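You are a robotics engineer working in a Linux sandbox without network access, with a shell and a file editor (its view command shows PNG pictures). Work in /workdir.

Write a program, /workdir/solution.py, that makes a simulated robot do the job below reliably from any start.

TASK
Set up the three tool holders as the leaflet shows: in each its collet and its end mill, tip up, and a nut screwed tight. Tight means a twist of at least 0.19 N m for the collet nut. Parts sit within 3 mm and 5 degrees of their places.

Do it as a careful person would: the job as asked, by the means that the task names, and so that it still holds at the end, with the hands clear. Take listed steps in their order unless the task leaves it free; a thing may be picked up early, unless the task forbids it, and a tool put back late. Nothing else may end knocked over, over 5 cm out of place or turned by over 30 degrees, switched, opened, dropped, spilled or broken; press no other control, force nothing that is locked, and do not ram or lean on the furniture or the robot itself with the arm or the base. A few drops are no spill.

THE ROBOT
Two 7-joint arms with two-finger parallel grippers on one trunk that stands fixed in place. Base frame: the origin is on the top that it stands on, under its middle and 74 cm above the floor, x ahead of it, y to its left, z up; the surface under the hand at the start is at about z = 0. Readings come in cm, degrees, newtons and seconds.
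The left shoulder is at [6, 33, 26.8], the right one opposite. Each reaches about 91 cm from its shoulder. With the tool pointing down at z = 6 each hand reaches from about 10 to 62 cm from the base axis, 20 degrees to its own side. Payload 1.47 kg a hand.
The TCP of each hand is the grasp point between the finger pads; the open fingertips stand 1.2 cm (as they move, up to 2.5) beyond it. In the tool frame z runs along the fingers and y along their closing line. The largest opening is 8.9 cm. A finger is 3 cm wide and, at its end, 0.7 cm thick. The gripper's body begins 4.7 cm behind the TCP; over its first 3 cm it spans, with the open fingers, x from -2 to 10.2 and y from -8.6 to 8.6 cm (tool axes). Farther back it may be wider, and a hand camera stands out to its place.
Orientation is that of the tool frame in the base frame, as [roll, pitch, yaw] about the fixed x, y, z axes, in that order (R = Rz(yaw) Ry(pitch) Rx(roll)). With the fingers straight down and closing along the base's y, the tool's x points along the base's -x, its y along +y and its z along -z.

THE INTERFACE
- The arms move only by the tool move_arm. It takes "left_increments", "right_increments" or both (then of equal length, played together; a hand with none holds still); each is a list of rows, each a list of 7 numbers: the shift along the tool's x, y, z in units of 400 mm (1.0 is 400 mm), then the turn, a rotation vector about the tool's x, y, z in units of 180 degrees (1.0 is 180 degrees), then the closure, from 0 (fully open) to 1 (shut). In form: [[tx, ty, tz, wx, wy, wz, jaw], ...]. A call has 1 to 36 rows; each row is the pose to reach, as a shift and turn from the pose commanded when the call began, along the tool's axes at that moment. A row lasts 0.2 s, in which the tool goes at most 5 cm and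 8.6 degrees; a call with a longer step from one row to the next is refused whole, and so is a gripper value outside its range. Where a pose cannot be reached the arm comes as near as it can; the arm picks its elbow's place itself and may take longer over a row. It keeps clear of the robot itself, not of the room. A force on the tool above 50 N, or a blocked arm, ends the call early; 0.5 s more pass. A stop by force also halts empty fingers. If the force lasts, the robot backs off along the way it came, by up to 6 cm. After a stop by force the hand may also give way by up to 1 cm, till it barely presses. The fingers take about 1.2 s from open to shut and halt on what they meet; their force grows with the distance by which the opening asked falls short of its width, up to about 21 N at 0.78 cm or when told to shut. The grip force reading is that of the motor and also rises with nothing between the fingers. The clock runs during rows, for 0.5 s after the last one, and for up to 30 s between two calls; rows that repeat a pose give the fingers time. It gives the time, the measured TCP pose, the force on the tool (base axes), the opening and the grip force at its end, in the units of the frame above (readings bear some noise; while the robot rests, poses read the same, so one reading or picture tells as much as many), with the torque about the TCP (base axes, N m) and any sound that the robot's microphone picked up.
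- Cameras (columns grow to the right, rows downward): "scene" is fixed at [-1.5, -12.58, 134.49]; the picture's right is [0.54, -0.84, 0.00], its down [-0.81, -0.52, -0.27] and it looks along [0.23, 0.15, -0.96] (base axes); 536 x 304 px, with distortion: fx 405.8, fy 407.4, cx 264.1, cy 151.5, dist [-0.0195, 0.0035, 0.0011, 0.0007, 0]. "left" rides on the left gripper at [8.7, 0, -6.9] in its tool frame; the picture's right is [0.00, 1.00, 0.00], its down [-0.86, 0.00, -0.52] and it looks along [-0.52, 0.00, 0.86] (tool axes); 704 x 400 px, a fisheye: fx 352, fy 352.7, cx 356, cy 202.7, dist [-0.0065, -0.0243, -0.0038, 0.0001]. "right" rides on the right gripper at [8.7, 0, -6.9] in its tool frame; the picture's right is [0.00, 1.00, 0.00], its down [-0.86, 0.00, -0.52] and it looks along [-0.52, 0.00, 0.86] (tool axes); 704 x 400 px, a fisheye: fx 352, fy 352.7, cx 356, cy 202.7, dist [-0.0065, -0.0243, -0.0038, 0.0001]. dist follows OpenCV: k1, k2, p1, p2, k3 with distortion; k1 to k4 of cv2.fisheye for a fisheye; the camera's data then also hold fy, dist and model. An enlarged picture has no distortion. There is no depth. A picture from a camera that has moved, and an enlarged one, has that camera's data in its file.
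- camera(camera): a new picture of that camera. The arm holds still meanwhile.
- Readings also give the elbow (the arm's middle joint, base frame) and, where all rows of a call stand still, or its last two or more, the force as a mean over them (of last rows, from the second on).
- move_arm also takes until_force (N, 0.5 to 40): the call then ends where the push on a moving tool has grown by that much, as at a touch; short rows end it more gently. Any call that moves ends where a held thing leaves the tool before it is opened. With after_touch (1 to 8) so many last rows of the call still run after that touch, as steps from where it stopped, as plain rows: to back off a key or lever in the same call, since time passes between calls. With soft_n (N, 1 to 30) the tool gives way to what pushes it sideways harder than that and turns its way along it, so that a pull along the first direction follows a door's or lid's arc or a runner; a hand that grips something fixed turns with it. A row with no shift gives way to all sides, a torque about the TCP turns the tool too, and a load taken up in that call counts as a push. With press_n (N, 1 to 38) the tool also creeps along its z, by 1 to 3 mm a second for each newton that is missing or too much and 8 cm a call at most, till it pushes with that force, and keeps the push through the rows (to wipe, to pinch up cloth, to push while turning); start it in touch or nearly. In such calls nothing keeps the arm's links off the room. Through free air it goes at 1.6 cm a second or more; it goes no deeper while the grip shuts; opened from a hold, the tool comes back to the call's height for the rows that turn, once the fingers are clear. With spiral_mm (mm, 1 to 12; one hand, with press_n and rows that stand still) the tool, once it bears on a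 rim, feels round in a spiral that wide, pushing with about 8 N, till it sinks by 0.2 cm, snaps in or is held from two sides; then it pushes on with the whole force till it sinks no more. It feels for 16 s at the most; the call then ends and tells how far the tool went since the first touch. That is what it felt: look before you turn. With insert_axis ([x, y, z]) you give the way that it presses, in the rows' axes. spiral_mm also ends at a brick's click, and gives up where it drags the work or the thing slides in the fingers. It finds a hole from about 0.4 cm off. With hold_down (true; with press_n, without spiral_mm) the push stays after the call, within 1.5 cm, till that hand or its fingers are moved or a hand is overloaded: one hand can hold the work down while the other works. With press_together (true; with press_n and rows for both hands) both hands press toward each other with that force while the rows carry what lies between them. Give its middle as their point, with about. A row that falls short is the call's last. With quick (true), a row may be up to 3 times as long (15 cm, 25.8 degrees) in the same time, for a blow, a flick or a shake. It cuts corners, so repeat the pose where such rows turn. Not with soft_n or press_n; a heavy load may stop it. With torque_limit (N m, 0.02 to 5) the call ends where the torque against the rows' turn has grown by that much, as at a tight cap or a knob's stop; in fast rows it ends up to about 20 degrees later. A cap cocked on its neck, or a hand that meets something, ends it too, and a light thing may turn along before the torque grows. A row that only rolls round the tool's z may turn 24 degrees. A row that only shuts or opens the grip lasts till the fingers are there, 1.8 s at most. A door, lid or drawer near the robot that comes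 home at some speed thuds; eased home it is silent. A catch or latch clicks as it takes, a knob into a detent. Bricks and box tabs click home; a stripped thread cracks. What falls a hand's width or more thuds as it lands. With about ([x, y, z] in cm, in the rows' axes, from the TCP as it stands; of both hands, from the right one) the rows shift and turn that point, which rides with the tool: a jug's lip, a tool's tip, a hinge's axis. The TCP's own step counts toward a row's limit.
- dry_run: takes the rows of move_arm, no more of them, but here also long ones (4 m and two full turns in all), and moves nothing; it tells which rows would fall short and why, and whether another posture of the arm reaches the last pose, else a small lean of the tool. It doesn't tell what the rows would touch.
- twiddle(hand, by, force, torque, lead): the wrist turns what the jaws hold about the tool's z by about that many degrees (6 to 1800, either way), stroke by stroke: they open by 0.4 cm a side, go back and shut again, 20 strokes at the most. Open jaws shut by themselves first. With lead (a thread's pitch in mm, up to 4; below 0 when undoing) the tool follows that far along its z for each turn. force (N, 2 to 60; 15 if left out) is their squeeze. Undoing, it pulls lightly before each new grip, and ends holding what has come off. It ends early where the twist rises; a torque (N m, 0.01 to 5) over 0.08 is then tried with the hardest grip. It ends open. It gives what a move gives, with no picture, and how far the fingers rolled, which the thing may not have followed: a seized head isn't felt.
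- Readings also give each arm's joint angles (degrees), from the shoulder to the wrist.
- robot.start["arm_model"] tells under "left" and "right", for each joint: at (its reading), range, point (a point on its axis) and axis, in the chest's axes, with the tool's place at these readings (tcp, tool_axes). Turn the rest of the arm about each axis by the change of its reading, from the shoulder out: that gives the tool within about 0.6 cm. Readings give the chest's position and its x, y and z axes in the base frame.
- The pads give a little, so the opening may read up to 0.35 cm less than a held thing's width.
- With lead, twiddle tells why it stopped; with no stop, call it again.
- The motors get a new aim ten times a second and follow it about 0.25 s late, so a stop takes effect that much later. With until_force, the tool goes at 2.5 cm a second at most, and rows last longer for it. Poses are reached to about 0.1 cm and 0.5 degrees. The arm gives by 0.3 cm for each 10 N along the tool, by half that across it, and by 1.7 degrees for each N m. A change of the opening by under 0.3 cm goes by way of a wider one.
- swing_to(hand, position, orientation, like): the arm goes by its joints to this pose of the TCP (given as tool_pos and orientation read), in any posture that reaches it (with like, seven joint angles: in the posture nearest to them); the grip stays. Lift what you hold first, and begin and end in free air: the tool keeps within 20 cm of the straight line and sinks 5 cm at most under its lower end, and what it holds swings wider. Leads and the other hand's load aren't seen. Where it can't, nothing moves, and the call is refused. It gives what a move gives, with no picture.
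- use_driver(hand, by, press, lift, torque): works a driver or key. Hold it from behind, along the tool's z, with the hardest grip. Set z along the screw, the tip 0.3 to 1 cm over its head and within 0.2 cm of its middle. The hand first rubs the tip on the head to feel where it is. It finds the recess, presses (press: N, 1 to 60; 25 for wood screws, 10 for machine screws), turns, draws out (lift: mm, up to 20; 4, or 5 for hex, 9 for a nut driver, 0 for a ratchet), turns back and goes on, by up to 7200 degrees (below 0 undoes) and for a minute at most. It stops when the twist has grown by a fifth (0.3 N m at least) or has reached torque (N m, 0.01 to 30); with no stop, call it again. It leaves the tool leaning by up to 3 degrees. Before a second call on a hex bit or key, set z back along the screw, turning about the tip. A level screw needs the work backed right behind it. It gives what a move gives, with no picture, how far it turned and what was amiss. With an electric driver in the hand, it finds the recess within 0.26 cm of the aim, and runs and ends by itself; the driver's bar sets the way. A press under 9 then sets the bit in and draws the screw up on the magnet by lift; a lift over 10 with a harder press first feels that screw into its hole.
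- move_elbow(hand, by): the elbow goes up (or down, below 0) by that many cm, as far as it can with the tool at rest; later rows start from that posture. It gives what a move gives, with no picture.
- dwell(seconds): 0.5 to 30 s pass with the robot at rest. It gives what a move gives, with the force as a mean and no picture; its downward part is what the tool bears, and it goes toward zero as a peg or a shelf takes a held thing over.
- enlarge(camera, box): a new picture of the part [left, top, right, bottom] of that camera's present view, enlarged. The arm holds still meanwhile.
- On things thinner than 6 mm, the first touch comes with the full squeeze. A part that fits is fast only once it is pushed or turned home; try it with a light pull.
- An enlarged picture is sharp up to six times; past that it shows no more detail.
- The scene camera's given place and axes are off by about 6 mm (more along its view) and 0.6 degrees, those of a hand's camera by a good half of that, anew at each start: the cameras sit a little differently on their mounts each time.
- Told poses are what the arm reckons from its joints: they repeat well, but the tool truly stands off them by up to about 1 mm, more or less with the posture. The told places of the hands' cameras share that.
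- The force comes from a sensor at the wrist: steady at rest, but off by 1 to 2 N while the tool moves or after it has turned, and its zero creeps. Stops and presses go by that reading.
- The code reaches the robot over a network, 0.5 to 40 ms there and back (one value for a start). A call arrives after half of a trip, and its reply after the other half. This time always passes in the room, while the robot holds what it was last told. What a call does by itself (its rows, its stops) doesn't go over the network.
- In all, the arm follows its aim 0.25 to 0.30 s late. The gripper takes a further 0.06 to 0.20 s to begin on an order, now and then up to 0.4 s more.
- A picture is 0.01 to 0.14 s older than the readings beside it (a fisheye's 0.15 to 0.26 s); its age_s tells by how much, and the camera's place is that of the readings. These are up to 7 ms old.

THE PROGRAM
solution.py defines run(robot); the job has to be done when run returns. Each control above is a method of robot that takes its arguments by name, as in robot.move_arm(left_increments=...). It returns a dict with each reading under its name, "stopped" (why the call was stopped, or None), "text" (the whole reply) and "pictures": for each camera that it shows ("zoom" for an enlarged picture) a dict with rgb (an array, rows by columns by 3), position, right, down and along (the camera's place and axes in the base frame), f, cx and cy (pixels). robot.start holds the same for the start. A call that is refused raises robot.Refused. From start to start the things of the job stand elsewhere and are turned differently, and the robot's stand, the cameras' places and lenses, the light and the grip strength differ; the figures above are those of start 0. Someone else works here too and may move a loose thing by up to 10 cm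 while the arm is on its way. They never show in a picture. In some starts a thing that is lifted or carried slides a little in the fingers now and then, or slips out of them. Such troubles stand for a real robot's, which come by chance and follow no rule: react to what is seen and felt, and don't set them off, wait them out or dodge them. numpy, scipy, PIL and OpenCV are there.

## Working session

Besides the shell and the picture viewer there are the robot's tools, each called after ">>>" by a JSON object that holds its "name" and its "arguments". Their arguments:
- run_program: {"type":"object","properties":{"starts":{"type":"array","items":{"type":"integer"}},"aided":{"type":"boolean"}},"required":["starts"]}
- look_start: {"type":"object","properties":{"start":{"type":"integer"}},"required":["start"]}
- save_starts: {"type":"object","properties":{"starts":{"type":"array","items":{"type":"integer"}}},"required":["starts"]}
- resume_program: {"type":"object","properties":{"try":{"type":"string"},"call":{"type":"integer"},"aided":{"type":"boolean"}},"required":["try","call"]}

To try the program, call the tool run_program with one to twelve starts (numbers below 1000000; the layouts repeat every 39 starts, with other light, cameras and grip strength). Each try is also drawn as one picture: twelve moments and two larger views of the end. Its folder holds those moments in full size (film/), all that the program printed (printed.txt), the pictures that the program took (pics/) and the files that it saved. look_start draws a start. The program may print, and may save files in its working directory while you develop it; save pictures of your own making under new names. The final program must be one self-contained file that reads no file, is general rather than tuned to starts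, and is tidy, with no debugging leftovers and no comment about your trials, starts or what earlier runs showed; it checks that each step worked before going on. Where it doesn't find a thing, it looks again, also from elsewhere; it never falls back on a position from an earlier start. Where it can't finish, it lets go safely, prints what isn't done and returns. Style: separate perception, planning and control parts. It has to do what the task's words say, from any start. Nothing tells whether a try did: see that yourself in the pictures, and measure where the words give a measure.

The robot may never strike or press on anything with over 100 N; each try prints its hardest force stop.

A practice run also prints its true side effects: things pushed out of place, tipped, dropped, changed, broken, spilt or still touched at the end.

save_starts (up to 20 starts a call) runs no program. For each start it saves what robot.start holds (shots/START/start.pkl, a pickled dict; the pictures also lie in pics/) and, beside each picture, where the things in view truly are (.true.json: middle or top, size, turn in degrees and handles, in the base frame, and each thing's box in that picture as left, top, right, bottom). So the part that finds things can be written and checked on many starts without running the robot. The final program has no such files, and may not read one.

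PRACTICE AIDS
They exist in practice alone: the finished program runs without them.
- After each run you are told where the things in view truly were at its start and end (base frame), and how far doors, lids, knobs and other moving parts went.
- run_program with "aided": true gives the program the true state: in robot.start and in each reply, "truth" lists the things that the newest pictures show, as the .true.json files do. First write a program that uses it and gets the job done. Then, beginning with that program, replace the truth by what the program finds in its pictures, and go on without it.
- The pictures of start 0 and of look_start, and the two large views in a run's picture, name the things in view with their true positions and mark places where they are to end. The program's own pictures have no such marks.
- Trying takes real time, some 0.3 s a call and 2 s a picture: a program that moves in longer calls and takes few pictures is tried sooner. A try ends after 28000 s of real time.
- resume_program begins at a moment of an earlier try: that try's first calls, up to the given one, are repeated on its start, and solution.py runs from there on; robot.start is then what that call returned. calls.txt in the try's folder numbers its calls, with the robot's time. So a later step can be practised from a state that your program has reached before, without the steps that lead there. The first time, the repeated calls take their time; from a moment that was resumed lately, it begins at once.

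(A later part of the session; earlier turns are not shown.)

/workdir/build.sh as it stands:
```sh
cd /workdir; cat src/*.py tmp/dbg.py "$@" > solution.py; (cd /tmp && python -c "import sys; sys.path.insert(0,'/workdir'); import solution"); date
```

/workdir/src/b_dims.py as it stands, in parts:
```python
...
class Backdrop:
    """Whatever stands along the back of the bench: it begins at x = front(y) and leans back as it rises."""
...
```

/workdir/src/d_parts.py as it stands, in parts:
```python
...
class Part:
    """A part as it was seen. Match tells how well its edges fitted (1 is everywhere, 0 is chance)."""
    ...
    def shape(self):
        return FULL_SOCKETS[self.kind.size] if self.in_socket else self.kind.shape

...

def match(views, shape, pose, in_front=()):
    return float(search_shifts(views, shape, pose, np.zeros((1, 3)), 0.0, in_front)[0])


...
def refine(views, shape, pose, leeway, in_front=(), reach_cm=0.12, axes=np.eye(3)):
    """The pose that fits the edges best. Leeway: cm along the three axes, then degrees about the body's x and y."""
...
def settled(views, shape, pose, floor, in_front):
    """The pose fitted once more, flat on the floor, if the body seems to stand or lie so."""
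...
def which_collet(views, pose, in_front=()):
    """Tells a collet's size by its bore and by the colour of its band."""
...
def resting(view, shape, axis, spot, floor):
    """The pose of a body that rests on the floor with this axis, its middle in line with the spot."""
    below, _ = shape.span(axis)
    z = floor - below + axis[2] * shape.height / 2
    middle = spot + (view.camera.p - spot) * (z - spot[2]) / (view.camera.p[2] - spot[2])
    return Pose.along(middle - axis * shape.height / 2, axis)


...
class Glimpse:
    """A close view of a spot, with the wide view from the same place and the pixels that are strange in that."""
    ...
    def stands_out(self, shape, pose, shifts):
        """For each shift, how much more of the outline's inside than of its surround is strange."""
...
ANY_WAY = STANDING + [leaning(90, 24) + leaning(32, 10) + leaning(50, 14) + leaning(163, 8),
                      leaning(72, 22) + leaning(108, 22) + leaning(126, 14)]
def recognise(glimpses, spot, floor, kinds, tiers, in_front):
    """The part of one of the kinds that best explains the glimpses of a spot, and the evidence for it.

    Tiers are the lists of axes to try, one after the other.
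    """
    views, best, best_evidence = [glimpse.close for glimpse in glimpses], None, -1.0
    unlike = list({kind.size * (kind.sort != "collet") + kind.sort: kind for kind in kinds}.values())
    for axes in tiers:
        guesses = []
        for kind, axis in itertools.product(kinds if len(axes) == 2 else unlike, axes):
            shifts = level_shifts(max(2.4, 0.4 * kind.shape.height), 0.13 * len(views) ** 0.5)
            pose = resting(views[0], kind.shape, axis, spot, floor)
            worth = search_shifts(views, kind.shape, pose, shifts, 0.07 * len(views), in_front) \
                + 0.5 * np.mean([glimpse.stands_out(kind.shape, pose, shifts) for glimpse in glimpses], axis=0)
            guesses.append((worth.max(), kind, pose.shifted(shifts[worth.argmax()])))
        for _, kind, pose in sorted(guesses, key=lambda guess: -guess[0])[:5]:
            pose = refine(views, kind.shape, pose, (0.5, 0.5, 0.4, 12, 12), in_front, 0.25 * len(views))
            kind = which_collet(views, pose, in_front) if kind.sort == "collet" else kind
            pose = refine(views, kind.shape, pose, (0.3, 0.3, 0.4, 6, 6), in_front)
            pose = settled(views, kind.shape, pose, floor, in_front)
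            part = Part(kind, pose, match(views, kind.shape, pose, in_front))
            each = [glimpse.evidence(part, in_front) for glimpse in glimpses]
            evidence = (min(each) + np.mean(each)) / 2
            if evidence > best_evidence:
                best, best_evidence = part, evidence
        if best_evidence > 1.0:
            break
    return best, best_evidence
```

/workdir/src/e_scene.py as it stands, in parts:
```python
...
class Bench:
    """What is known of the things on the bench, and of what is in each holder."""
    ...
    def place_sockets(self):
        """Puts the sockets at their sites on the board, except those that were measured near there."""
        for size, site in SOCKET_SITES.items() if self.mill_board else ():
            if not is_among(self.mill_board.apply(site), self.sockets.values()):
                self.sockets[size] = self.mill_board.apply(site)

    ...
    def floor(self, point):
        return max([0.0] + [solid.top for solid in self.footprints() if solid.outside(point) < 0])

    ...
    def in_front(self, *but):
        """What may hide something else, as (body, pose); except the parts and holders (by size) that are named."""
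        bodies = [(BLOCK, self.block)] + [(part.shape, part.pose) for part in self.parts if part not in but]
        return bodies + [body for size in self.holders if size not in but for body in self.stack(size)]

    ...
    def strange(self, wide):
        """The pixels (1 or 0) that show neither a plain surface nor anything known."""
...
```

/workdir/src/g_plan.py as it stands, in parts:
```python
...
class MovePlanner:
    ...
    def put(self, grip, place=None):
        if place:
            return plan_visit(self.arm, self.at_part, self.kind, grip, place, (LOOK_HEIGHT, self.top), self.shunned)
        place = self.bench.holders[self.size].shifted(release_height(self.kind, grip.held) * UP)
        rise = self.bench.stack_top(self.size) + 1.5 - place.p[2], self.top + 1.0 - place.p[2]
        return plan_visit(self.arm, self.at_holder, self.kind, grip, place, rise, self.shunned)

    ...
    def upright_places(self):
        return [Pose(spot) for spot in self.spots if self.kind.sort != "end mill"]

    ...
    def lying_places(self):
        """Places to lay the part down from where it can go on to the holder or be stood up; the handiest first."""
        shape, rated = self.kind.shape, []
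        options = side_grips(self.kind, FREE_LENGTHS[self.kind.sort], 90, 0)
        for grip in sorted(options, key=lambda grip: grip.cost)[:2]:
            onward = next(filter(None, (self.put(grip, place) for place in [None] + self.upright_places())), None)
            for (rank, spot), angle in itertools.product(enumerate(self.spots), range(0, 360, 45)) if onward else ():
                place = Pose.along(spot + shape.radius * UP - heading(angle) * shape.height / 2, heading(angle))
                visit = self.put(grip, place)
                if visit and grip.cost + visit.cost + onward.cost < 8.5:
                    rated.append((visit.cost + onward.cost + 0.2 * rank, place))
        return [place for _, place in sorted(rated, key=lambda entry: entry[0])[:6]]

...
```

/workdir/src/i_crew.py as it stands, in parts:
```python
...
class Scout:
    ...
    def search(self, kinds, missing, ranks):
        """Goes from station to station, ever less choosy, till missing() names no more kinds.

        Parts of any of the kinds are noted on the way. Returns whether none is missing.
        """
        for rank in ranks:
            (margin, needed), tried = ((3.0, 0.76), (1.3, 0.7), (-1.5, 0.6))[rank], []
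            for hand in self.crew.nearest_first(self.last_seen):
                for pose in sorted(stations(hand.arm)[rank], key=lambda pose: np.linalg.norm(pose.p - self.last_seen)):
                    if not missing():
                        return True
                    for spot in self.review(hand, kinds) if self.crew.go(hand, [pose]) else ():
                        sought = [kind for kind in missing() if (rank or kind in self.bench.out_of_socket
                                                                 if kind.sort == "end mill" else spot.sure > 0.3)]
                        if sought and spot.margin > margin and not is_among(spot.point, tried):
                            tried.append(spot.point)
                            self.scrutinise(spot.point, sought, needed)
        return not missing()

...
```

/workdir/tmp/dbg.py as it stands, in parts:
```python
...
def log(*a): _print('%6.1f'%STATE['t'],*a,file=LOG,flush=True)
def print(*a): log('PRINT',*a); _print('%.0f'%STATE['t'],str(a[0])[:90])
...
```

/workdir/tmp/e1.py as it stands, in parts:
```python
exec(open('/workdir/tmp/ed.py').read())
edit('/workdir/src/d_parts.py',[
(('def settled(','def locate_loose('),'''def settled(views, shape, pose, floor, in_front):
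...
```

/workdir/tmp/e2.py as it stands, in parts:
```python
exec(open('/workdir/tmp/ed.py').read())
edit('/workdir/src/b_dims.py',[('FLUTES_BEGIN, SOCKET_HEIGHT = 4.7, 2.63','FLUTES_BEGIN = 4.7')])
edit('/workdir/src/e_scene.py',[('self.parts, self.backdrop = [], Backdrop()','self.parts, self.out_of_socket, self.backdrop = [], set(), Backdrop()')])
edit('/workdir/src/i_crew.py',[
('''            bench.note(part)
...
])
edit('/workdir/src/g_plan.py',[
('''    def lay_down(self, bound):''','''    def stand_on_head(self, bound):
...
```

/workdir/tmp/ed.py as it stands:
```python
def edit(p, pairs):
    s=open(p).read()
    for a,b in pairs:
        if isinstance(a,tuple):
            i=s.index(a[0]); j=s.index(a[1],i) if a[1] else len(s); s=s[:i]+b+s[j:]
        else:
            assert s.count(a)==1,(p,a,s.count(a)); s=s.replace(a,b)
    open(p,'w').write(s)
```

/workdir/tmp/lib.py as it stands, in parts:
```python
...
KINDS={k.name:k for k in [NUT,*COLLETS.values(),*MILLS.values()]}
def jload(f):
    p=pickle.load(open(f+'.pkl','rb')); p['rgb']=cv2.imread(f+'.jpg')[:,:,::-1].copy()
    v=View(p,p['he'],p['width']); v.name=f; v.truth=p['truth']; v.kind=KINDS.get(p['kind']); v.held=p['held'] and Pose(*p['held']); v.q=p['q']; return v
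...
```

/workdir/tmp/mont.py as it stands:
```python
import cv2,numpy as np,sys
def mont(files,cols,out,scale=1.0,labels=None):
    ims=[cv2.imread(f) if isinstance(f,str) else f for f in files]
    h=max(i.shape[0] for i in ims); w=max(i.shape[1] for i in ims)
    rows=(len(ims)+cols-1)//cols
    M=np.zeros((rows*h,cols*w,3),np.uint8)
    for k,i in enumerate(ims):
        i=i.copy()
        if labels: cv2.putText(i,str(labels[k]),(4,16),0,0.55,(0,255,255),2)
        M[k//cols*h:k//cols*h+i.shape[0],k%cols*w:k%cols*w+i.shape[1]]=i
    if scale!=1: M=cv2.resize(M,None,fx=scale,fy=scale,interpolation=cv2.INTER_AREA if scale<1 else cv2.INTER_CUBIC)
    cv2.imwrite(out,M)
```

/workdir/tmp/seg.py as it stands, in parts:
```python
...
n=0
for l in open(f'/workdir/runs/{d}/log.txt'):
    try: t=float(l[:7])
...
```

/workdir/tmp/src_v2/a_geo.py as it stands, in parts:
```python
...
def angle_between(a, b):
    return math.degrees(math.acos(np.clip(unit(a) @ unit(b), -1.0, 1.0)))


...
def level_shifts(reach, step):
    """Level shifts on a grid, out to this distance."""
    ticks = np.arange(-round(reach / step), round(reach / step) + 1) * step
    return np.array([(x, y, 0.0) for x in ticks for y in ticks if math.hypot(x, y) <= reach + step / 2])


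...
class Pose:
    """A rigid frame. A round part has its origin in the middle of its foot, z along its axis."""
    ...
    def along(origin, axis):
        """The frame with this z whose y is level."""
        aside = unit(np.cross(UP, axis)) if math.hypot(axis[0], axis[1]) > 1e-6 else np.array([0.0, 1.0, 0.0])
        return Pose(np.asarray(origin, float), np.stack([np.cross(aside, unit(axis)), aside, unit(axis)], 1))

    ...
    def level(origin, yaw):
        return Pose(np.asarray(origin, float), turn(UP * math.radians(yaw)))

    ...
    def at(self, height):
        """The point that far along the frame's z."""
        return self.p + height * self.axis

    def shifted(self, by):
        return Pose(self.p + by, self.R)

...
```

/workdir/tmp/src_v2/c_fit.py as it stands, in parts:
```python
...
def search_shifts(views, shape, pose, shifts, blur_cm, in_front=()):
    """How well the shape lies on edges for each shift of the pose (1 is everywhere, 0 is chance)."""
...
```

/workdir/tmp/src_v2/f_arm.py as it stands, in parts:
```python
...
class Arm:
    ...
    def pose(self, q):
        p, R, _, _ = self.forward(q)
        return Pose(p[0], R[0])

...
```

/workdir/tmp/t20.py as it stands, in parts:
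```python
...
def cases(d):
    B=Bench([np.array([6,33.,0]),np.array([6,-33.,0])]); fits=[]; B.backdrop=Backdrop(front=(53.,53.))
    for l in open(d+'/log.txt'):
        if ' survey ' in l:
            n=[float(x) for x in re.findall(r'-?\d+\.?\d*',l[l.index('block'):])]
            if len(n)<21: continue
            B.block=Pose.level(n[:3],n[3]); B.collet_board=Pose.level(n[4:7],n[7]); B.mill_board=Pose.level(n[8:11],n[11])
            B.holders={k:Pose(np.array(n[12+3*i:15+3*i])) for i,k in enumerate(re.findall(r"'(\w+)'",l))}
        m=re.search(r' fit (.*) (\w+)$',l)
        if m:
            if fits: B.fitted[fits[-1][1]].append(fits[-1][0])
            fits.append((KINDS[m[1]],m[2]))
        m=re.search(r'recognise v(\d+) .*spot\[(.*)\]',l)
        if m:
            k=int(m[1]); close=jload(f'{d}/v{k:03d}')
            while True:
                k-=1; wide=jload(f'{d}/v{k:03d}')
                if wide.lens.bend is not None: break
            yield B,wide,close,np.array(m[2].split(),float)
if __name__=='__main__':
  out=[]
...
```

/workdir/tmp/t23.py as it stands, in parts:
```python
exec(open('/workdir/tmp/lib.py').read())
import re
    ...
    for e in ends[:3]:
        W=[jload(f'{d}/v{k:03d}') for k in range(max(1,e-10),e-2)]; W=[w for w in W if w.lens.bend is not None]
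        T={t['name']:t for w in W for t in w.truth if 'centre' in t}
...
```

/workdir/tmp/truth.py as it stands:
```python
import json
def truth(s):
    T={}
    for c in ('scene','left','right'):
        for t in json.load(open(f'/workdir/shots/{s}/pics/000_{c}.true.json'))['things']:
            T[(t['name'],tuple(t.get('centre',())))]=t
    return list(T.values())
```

```bash
cd /workdir && cat > tmp/t30.py <<'EOF'
exec(open('/workdir/tmp/lib.py').read())
import re,time
def bench(d):
    B=Bench([np.array([6,33.,0]),np.array([6,-33.,0])]); B.backdrop=Backdrop(front=(53.,53.))
    for l in open(d+'/log.txt'):
        if ' survey ' in l:
            n=[float(x) for x in re.findall(r'-?\d+\.?\d*',l[l.index('block'):])]
            B.block=Pose.level(n[:3],n[3]); B.collet_board=Pose.level(n[4:7],n[7]); B.mill_board=Pose.level(n[8:11],n[11])
            B.holders={k:Pose(np.array(n[12+3*i:15+3*i])) for i,k in enumerate(re.findall(r"'(\w+)'",l))}; B.place_sockets(); return B
def gl(d,k,B):
    close=jload(f'{d}/v{k:03d}')
    while True:
        k-=1; wide=jload(f'{d}/v{k:03d}')
        if wide.lens.bend is not None: break
    return Glimpse(close,wide,B.strange(wide))
def test(d,ks,spot,kinds):
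    d='/workdir/runs/'+d; B=bench(d); G=[gl(d,k,B) for k in ks]; spot=np.array(spot); t0=time.time()
    part,ev=recognise(G,spot,B.floor(spot),[KINDS[k] for k in kinds],ANY_WAY,B.in_front())
    T=[t for t in G[0].close.truth if 'centre' in t and t['name'].endswith(('collet','nut','mill'))]; t=min(T,key=lambda t:np.linalg.norm(part.middle-t['centre']))
    print(ks,'base%.0f'%np.linalg.norm(G[0].close.camera.p-G[-1].close.camera.p),'%.0fs'%(time.time()-t0),part.kind.name,part.middle,'t%.0f m%.2f ev%.2f'%(part.pose.tilt,part.match,ev),'|',t['name'],part.middle-t['centre'],t['tilt'],flush=True)
if __name__=='__main__':
    for ks in ([38,42],[42,44],[44,54],[54,62],[56,62]): test('021_start10',ks,[22.2,24.2,2],['small collet'])
    test('021_start10',[42,54],[22.2,24.2,2],['nut']); test('021_start10',[42,54],[22.2,24.2,2],['large end mill'])
    for ks in ([84,94],[84,100],[94,100],[95,100],[100,84]): test('021_start11',ks,[38.2,-23.7,2],['medium end mill'])
    test('021_start8',[46],[45.5,24.2,2],['medium collet'])
    test('021_start6',[155,161],[47.7,10.2,2],['small end mill']); test('021_start6',[167,171],[47.7,10.2,2],['small end mill'])
    test('021_start6',[154,160],[35,-2.7,2],['small end mill']); test('021_start6',[166,170],[35,-2.7,2],['small end mill'])
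EOF
python tmp/t30.py
```

```text
[38, 42] base17 6s small collet [21.63 24.21  2.03] t116 m0.72 ev0.80 | small collet [0.13 0.01 0.13] 116
[42, 44] base14 7s small collet [21.59 24.29  1.87] t116 m0.59 ev0.72 | small collet [ 0.09  0.09 -0.03] 116
[44, 54] base13 6s small collet [21.56 24.28  1.99] t116 m0.59 ev0.73 | small collet [0.06 0.08 0.09] 116
[54, 62] base26 6s small collet [21.63 24.32  1.78] t120 m0.48 ev0.67 | small collet [ 0.13  0.12 -0.12] 116
[56, 62] base31 6s small collet [21.66 24.34  1.83] t120 m0.47 ev0.56 | small collet [ 0.16  0.14 -0.07] 116
[42, 54] base14 5s nut [21.77 23.92  1.85] t75 m0.32 ev0.38 | small collet [ 0.27 -0.28 -0.05] 116
[42, 54] base14 4s large end mill [21.33 25.6   4.23] t33 m0.58 ev0.48 | small collet [-0.17  1.4   2.33] 116
[84, 94] base9 3s medium end mill [ 38.02 -23.77   2.82] t112 m0.70 ev1.01 | medium end mill [ 0.02 -0.07  0.12] 112
[84, 100] base10 3s medium end mill [ 37.94 -23.78   2.79] t112 m0.56 ev0.86 | medium end mill [-0.06 -0.08  0.09] 112
[94, 100] base11 3s medium end mill [ 38.03 -23.82   3.  ] t108 m0.69 ev0.97 | medium end mill [ 0.03 -0.12  0.3 ] 112
[95, 100] base11 3s medium end mill [ 38.02 -23.8    2.95] t110 m0.72 ev0.99 | medium end mill [ 0.02 -0.1   0.25] 112
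[100, 84] base10 3s medium end mill [ 38.11 -23.74   2.7 ] t62 m0.44 ev0.76 | medium end mill [ 0.11 -0.04 -0.  ] 112
[46] base0 4s medium collet [45.98 24.25  1.86] t69 m0.57 ev0.92 | medium collet [ 0.08 -0.05  0.06] 69
[155, 161] base0 3s small end mill [47.35  9.75  3.31] t31 m0.36 ev0.62 | medium collet [ -3.95 -11.15   1.21] 180
[167, 171] base0 3s small end mill [46.31  8.8   3.74] t13 m0.30 ev0.52 | large collet [  6.41   4.1  -10.66] 50
[154, 160] base0 3s small end mill [36.49 -2.36  1.24] t100 m0.59 ev0.97 | small end mill [-0.31 -0.16  0.84] 90
[166, 170] base0 3s small end mill [36.93 -2.26  1.44] t71 m0.58 ev1.01 | small end mill [ 0.13 -0.06  1.04] 90
```

```bash
cd /workdir && cat > tmp/e3.py <<'EOF'
exec(open('/workdir/tmp/ed.py').read())
edit('/workdir/src/d_parts.py',[
(('    views, best, best_evidence = [glimpse.close',None),'''    def polished(kind, pose):
        pose = refine(views, kind.shape, pose, (0.5, 0.5, 0.4, 12, 12), in_front, 0.25 * len(views))
        kind = which_collet(views, pose, in_front) if kind.sort == "collet" else kind
        pose = refine(views, kind.shape, pose, (0.3, 0.3, 0.4, 6, 6), in_front)
        pose = settled(views, kind.shape, pose, floor, in_front)
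        part = Part(kind, pose, match(views, kind.shape, pose, in_front))
        each = [glimpse.evidence(part, in_front) for glimpse in glimpses]
        return part, (min(each) + np.mean(each)) / 2

    views, found = [glimpse.close for glimpse in glimpses], []
    unlike = list({kind.size * (kind.sort != "collet") + kind.sort: kind for kind in kinds}.values())
    for axes in tiers:
        guesses = []
        for kind, axis in itertools.product(kinds if len(axes) == 2 else unlike, axes):
            shifts = level_shifts(max(2.4, 0.4 * kind.shape.height), 0.13 * len(views) ** 0.5)
            pose = resting(views[0], kind.shape, axis, spot, floor)
            worth = search_shifts(views, kind.shape, pose, shifts, 0.07 * len(views), in_front) \\
                + 0.5 * np.mean([glimpse.stands_out(kind.shape, pose, shifts) for glimpse in glimpses], axis=0)
            guesses.append((worth.max(), kind, pose.shifted(shifts[worth.argmax()])))
        found += [polished(kind, pose) for _, kind, pose in sorted(guesses, key=lambda guess: -guess[0])[:5]]
        best, evidence = max(found, key=lambda entry: entry[1])
        if evidence > 1.0:
            break
    return max((best, evidence), polished(best.kind, reversed_pose(best)), key=lambda entry: entry[1])
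'''),
('''def match(views,''','''def reversed_pose(part):
    """The pose of a part that lies in the same place the other way round."""
    return Pose.along(part.pose.at(part.kind.shape.height), -part.pose.axis)


def match(views,'''),
])
edit('/workdir/src/i_crew.py',[('((3.0, 0.76), (1.3, 0.7), (-1.5, 0.6))','((3.0, 0.64), (1.3, 0.58), (-1.5, 0.52))')])
EOF
python tmp/e3.py; python tmp/t30.py | sed -n '8,13p'; sh build.sh; cd tmp; time python t26.py 1 40
```

```text
[84, 94] base9 3s medium end mill [ 38.02 -23.77   2.82] t112 m0.70 ev1.01 | medium end mill [ 0.02 -0.07  0.12] 112
[84, 100] base10 4s medium end mill [ 37.94 -23.78   2.79] t112 m0.56 ev0.86 | medium end mill [-0.06 -0.08  0.09] 112
[94, 100] base11 4s medium end mill [ 38.03 -23.82   3.  ] t108 m0.69 ev0.97 | medium end mill [ 0.03 -0.12  0.3 ] 112
[95, 100] base11 4s medium end mill [ 38.02 -23.8    2.95] t110 m0.72 ev0.99 | medium end mill [ 0.02 -0.1   0.25] 112
[100, 84] base10 4s medium end mill [ 37.94 -23.78   2.79] t112 m0.56 ev0.86 | medium end mill [-0.06 -0.08  0.09] 112
[46] base0 4s medium collet [45.98 24.25  1.86] t69 m0.57 ev0.92 | medium collet [ 0.08 -0.05  0.06] 69
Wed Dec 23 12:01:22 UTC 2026
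21 small collet [38.5 -6.5  1.5] ax [ 0. -1.  0.] gap1.6 14s R small co (39,-6) t90 ->90 gt-0 fr2.0 o2.7 c1.5+1.1+0.7 END | R small co (44,-2) t90 ->0 gt45 fr1.0 o1.6 c2.8+1.7+1.2 | R small co (48,-22) t0 gt-0 fr2.2 o1.6 c0.1+0.7+1.2
10 small collet [23.2 20.3  2. ] ax [ 0.  0. -1.] gap5.0 23s L small co (23,20) t180 ->90 gt-45 fr-2.0 o1.6 c2.8+1.9+1.9 | L small co (32,48) t90 ->0 gt45 fr1.0 o1.6 c2.8+1.5+0.9 | L small co (32,48) t0 gt-0 fr2.2 o1.6 c0.1+0.8+0.7
5 small collet [40.3 14.3  1.5] ax [-0.1 -1.   0. ] gap0.6 24s L small co (40,14) t90 ->90 gt-0 fr2.0 o2.1 c1.8+1.2+0.8 END | L small co (38,-4) t90 ->0 gt-60 fr1.0 o1.6 c2.8+1.1+2.1 | L small co (52,8) t0 gt-0 fr2.2 o1.6 c0.1+0.7+0.7
15 small collet [38.6 18.7  9.4] ax [ 0. -0. -1.] gap0.9 20s L small co (39,19) t180 ->90 gt-60 fr-1.7 o1.6 c2.8+1.5+1.6 | L small co (36,48) t90 ->0 gt45 fr1.0 o1.6 c2.8+1.5+1.0 | L small co (36,48) t0 gt-0 fr2.2 o1.6 c0.1+0.8+0.6
15 small collet [31.7 20.6  1.5] ax [-0.9 -0.4  0. ] gap0.1 22s R small co (32,21) t90 ->90 gt0 fr2.0 o2.7 c3.3+1.4+0.9 END | R small co (48,-7) t90 ->0 gt-60 fr1.0 o1.6 c2.8+1.1+1.7 | R small co (44,-34) t0 gt-0 fr2.2 o1.6 c0.1+0.7+0.7
35 medium collet [37.3 23.   2.3] ax [-1.   0.2  0. ] gap8.5 16s L medium c (37,23) t90 ->90 gt75 fr-1.0 o1.6 c1.0+1.2+1.0 | L medium c (46,24) t90 ->0 gt45 fr1.0 o1.6 c2.8+1.5+1.1 | L medium c (42,48) t0 gt-0 fr2.2 o1.6 c0.1+0.7+0.6
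35 large collet [ 7.7 15.3  1.5] ax [ 1.  -0.2  0. ] gap8.6 16s L large co (8,15) t90 ->90 gt-90 fr-0.1 o1.6 c0.1+2.4+1.0 | L large co (29,49) t90 ->0 gt-45 fr1.0 o1.6 c2.8+1.1+1.4 | L large co (29,49) t0 gt-0 fr2.2 o1.6 c0.1+0.9+0.7
34 large collet [37.6 17.8  2.8] ax [ 0. -0. -1.] gap6.0 21s L large co (38,18) t180 ->90 gt-45 fr-2.0 o1.6 c2.8+1.3+1.8 | L large co (30,38) t90 ->0 gt45 fr1.0 o1.6 c2.8+1.6+0.9 | L large co (30,38) t0 gt-0 fr2.2 o1.6 c0.1+1.1+0.6
4 small collet [44.5 -6.5  1.5] ax [0.9 0.5 0. ] gap1.6 38s R small co (45,-6) t90 ->90 gt-90 fr-0.1 o1.6 c0.1+2.1+0.9 | R small co (47,-17) t90 ->90 gt-90 fr-0.1 o1.6 c0.0+0.9+0.9 | R small co (47,-17) t90 ->90 gt-90 fr-0.1 o1.6 c0.0+0.9+0.9 | R small co (47,-17) t90 ->90 gt-90 fr-0.1 o1.6 c0.0+0.9+0.9
35 medium collet [39.8  1.9  2. ] ax [-0.  0. -1.] gap0.4 23s R medium c (40,2) t180 ->90 gt60 fr-1.7 o0.8 c4.4+3.0+1.0 | R medium c (46,-2) t90 ->0 gt45 fr1.0 o1.6 c2.8+2.2+1.1 | R medium c (42,-38) t0 gt-0 fr2.2 o1.6 c0.1+0.7+0.6
Still running in the background as job /tmp/bash_jobs.1000/bfea73bf2f44 (pid 6193).
```

```bash
tail -n +18 /tmp/bash_jobs.1000/bfea73bf2f44/stdout | cut -c1-260; cat /tmp/bash_jobs.1000/bfea73bf2f44/stderr
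```

```text
40 39 [ 0 13 17  9  1]

real	8m28.516s
user	8m20.533s
sys	0m0.152s
```

```bash
cd /workdir && cat > tmp/e4.py <<'EOF'
exec(open('/workdir/tmp/ed.py').read())
edit('/workdir/src/g_plan.py',[
('''        shape, rated = self.kind.shape, []
''','''        shape, rated, now = self.kind.shape, [], self.part
'''),
('''for place in [None] + self.upright_places())), None)''','''for place in self.upright_places() or [None])), None)'''),
('''                visit = self.put(grip, place)
                if visit and grip.cost''','''                is_new = np.linalg.norm(spot - now.middle) > 4 or angle_between(place.axis, now.pose.axis) > 20
                visit = self.put(grip, place) if is_new else None
                if visit and grip.cost'''),
])
EOF
python tmp/e4.py; sh build.sh; ls runs | tail -30 | tr '\n' ' '; df -h /workdir | tail -1
```

```text
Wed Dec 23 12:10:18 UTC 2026
014_start3 014_start33 014_start38 014_start7 015_start1 015_start38 016_start3 016_start5 016_start8 017_start1 017_start12 017_start13 017_start18 017_start19 017_start2 017_start20 017_start22 017_start34 017_start38 017_start7 017_start9 018_start18 019_start0 020_start18 021_start10 021_start11 021_start3 021_start5 021_start6 021_start8 /dev/vda        252G  4.5G   77G   6% /
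```

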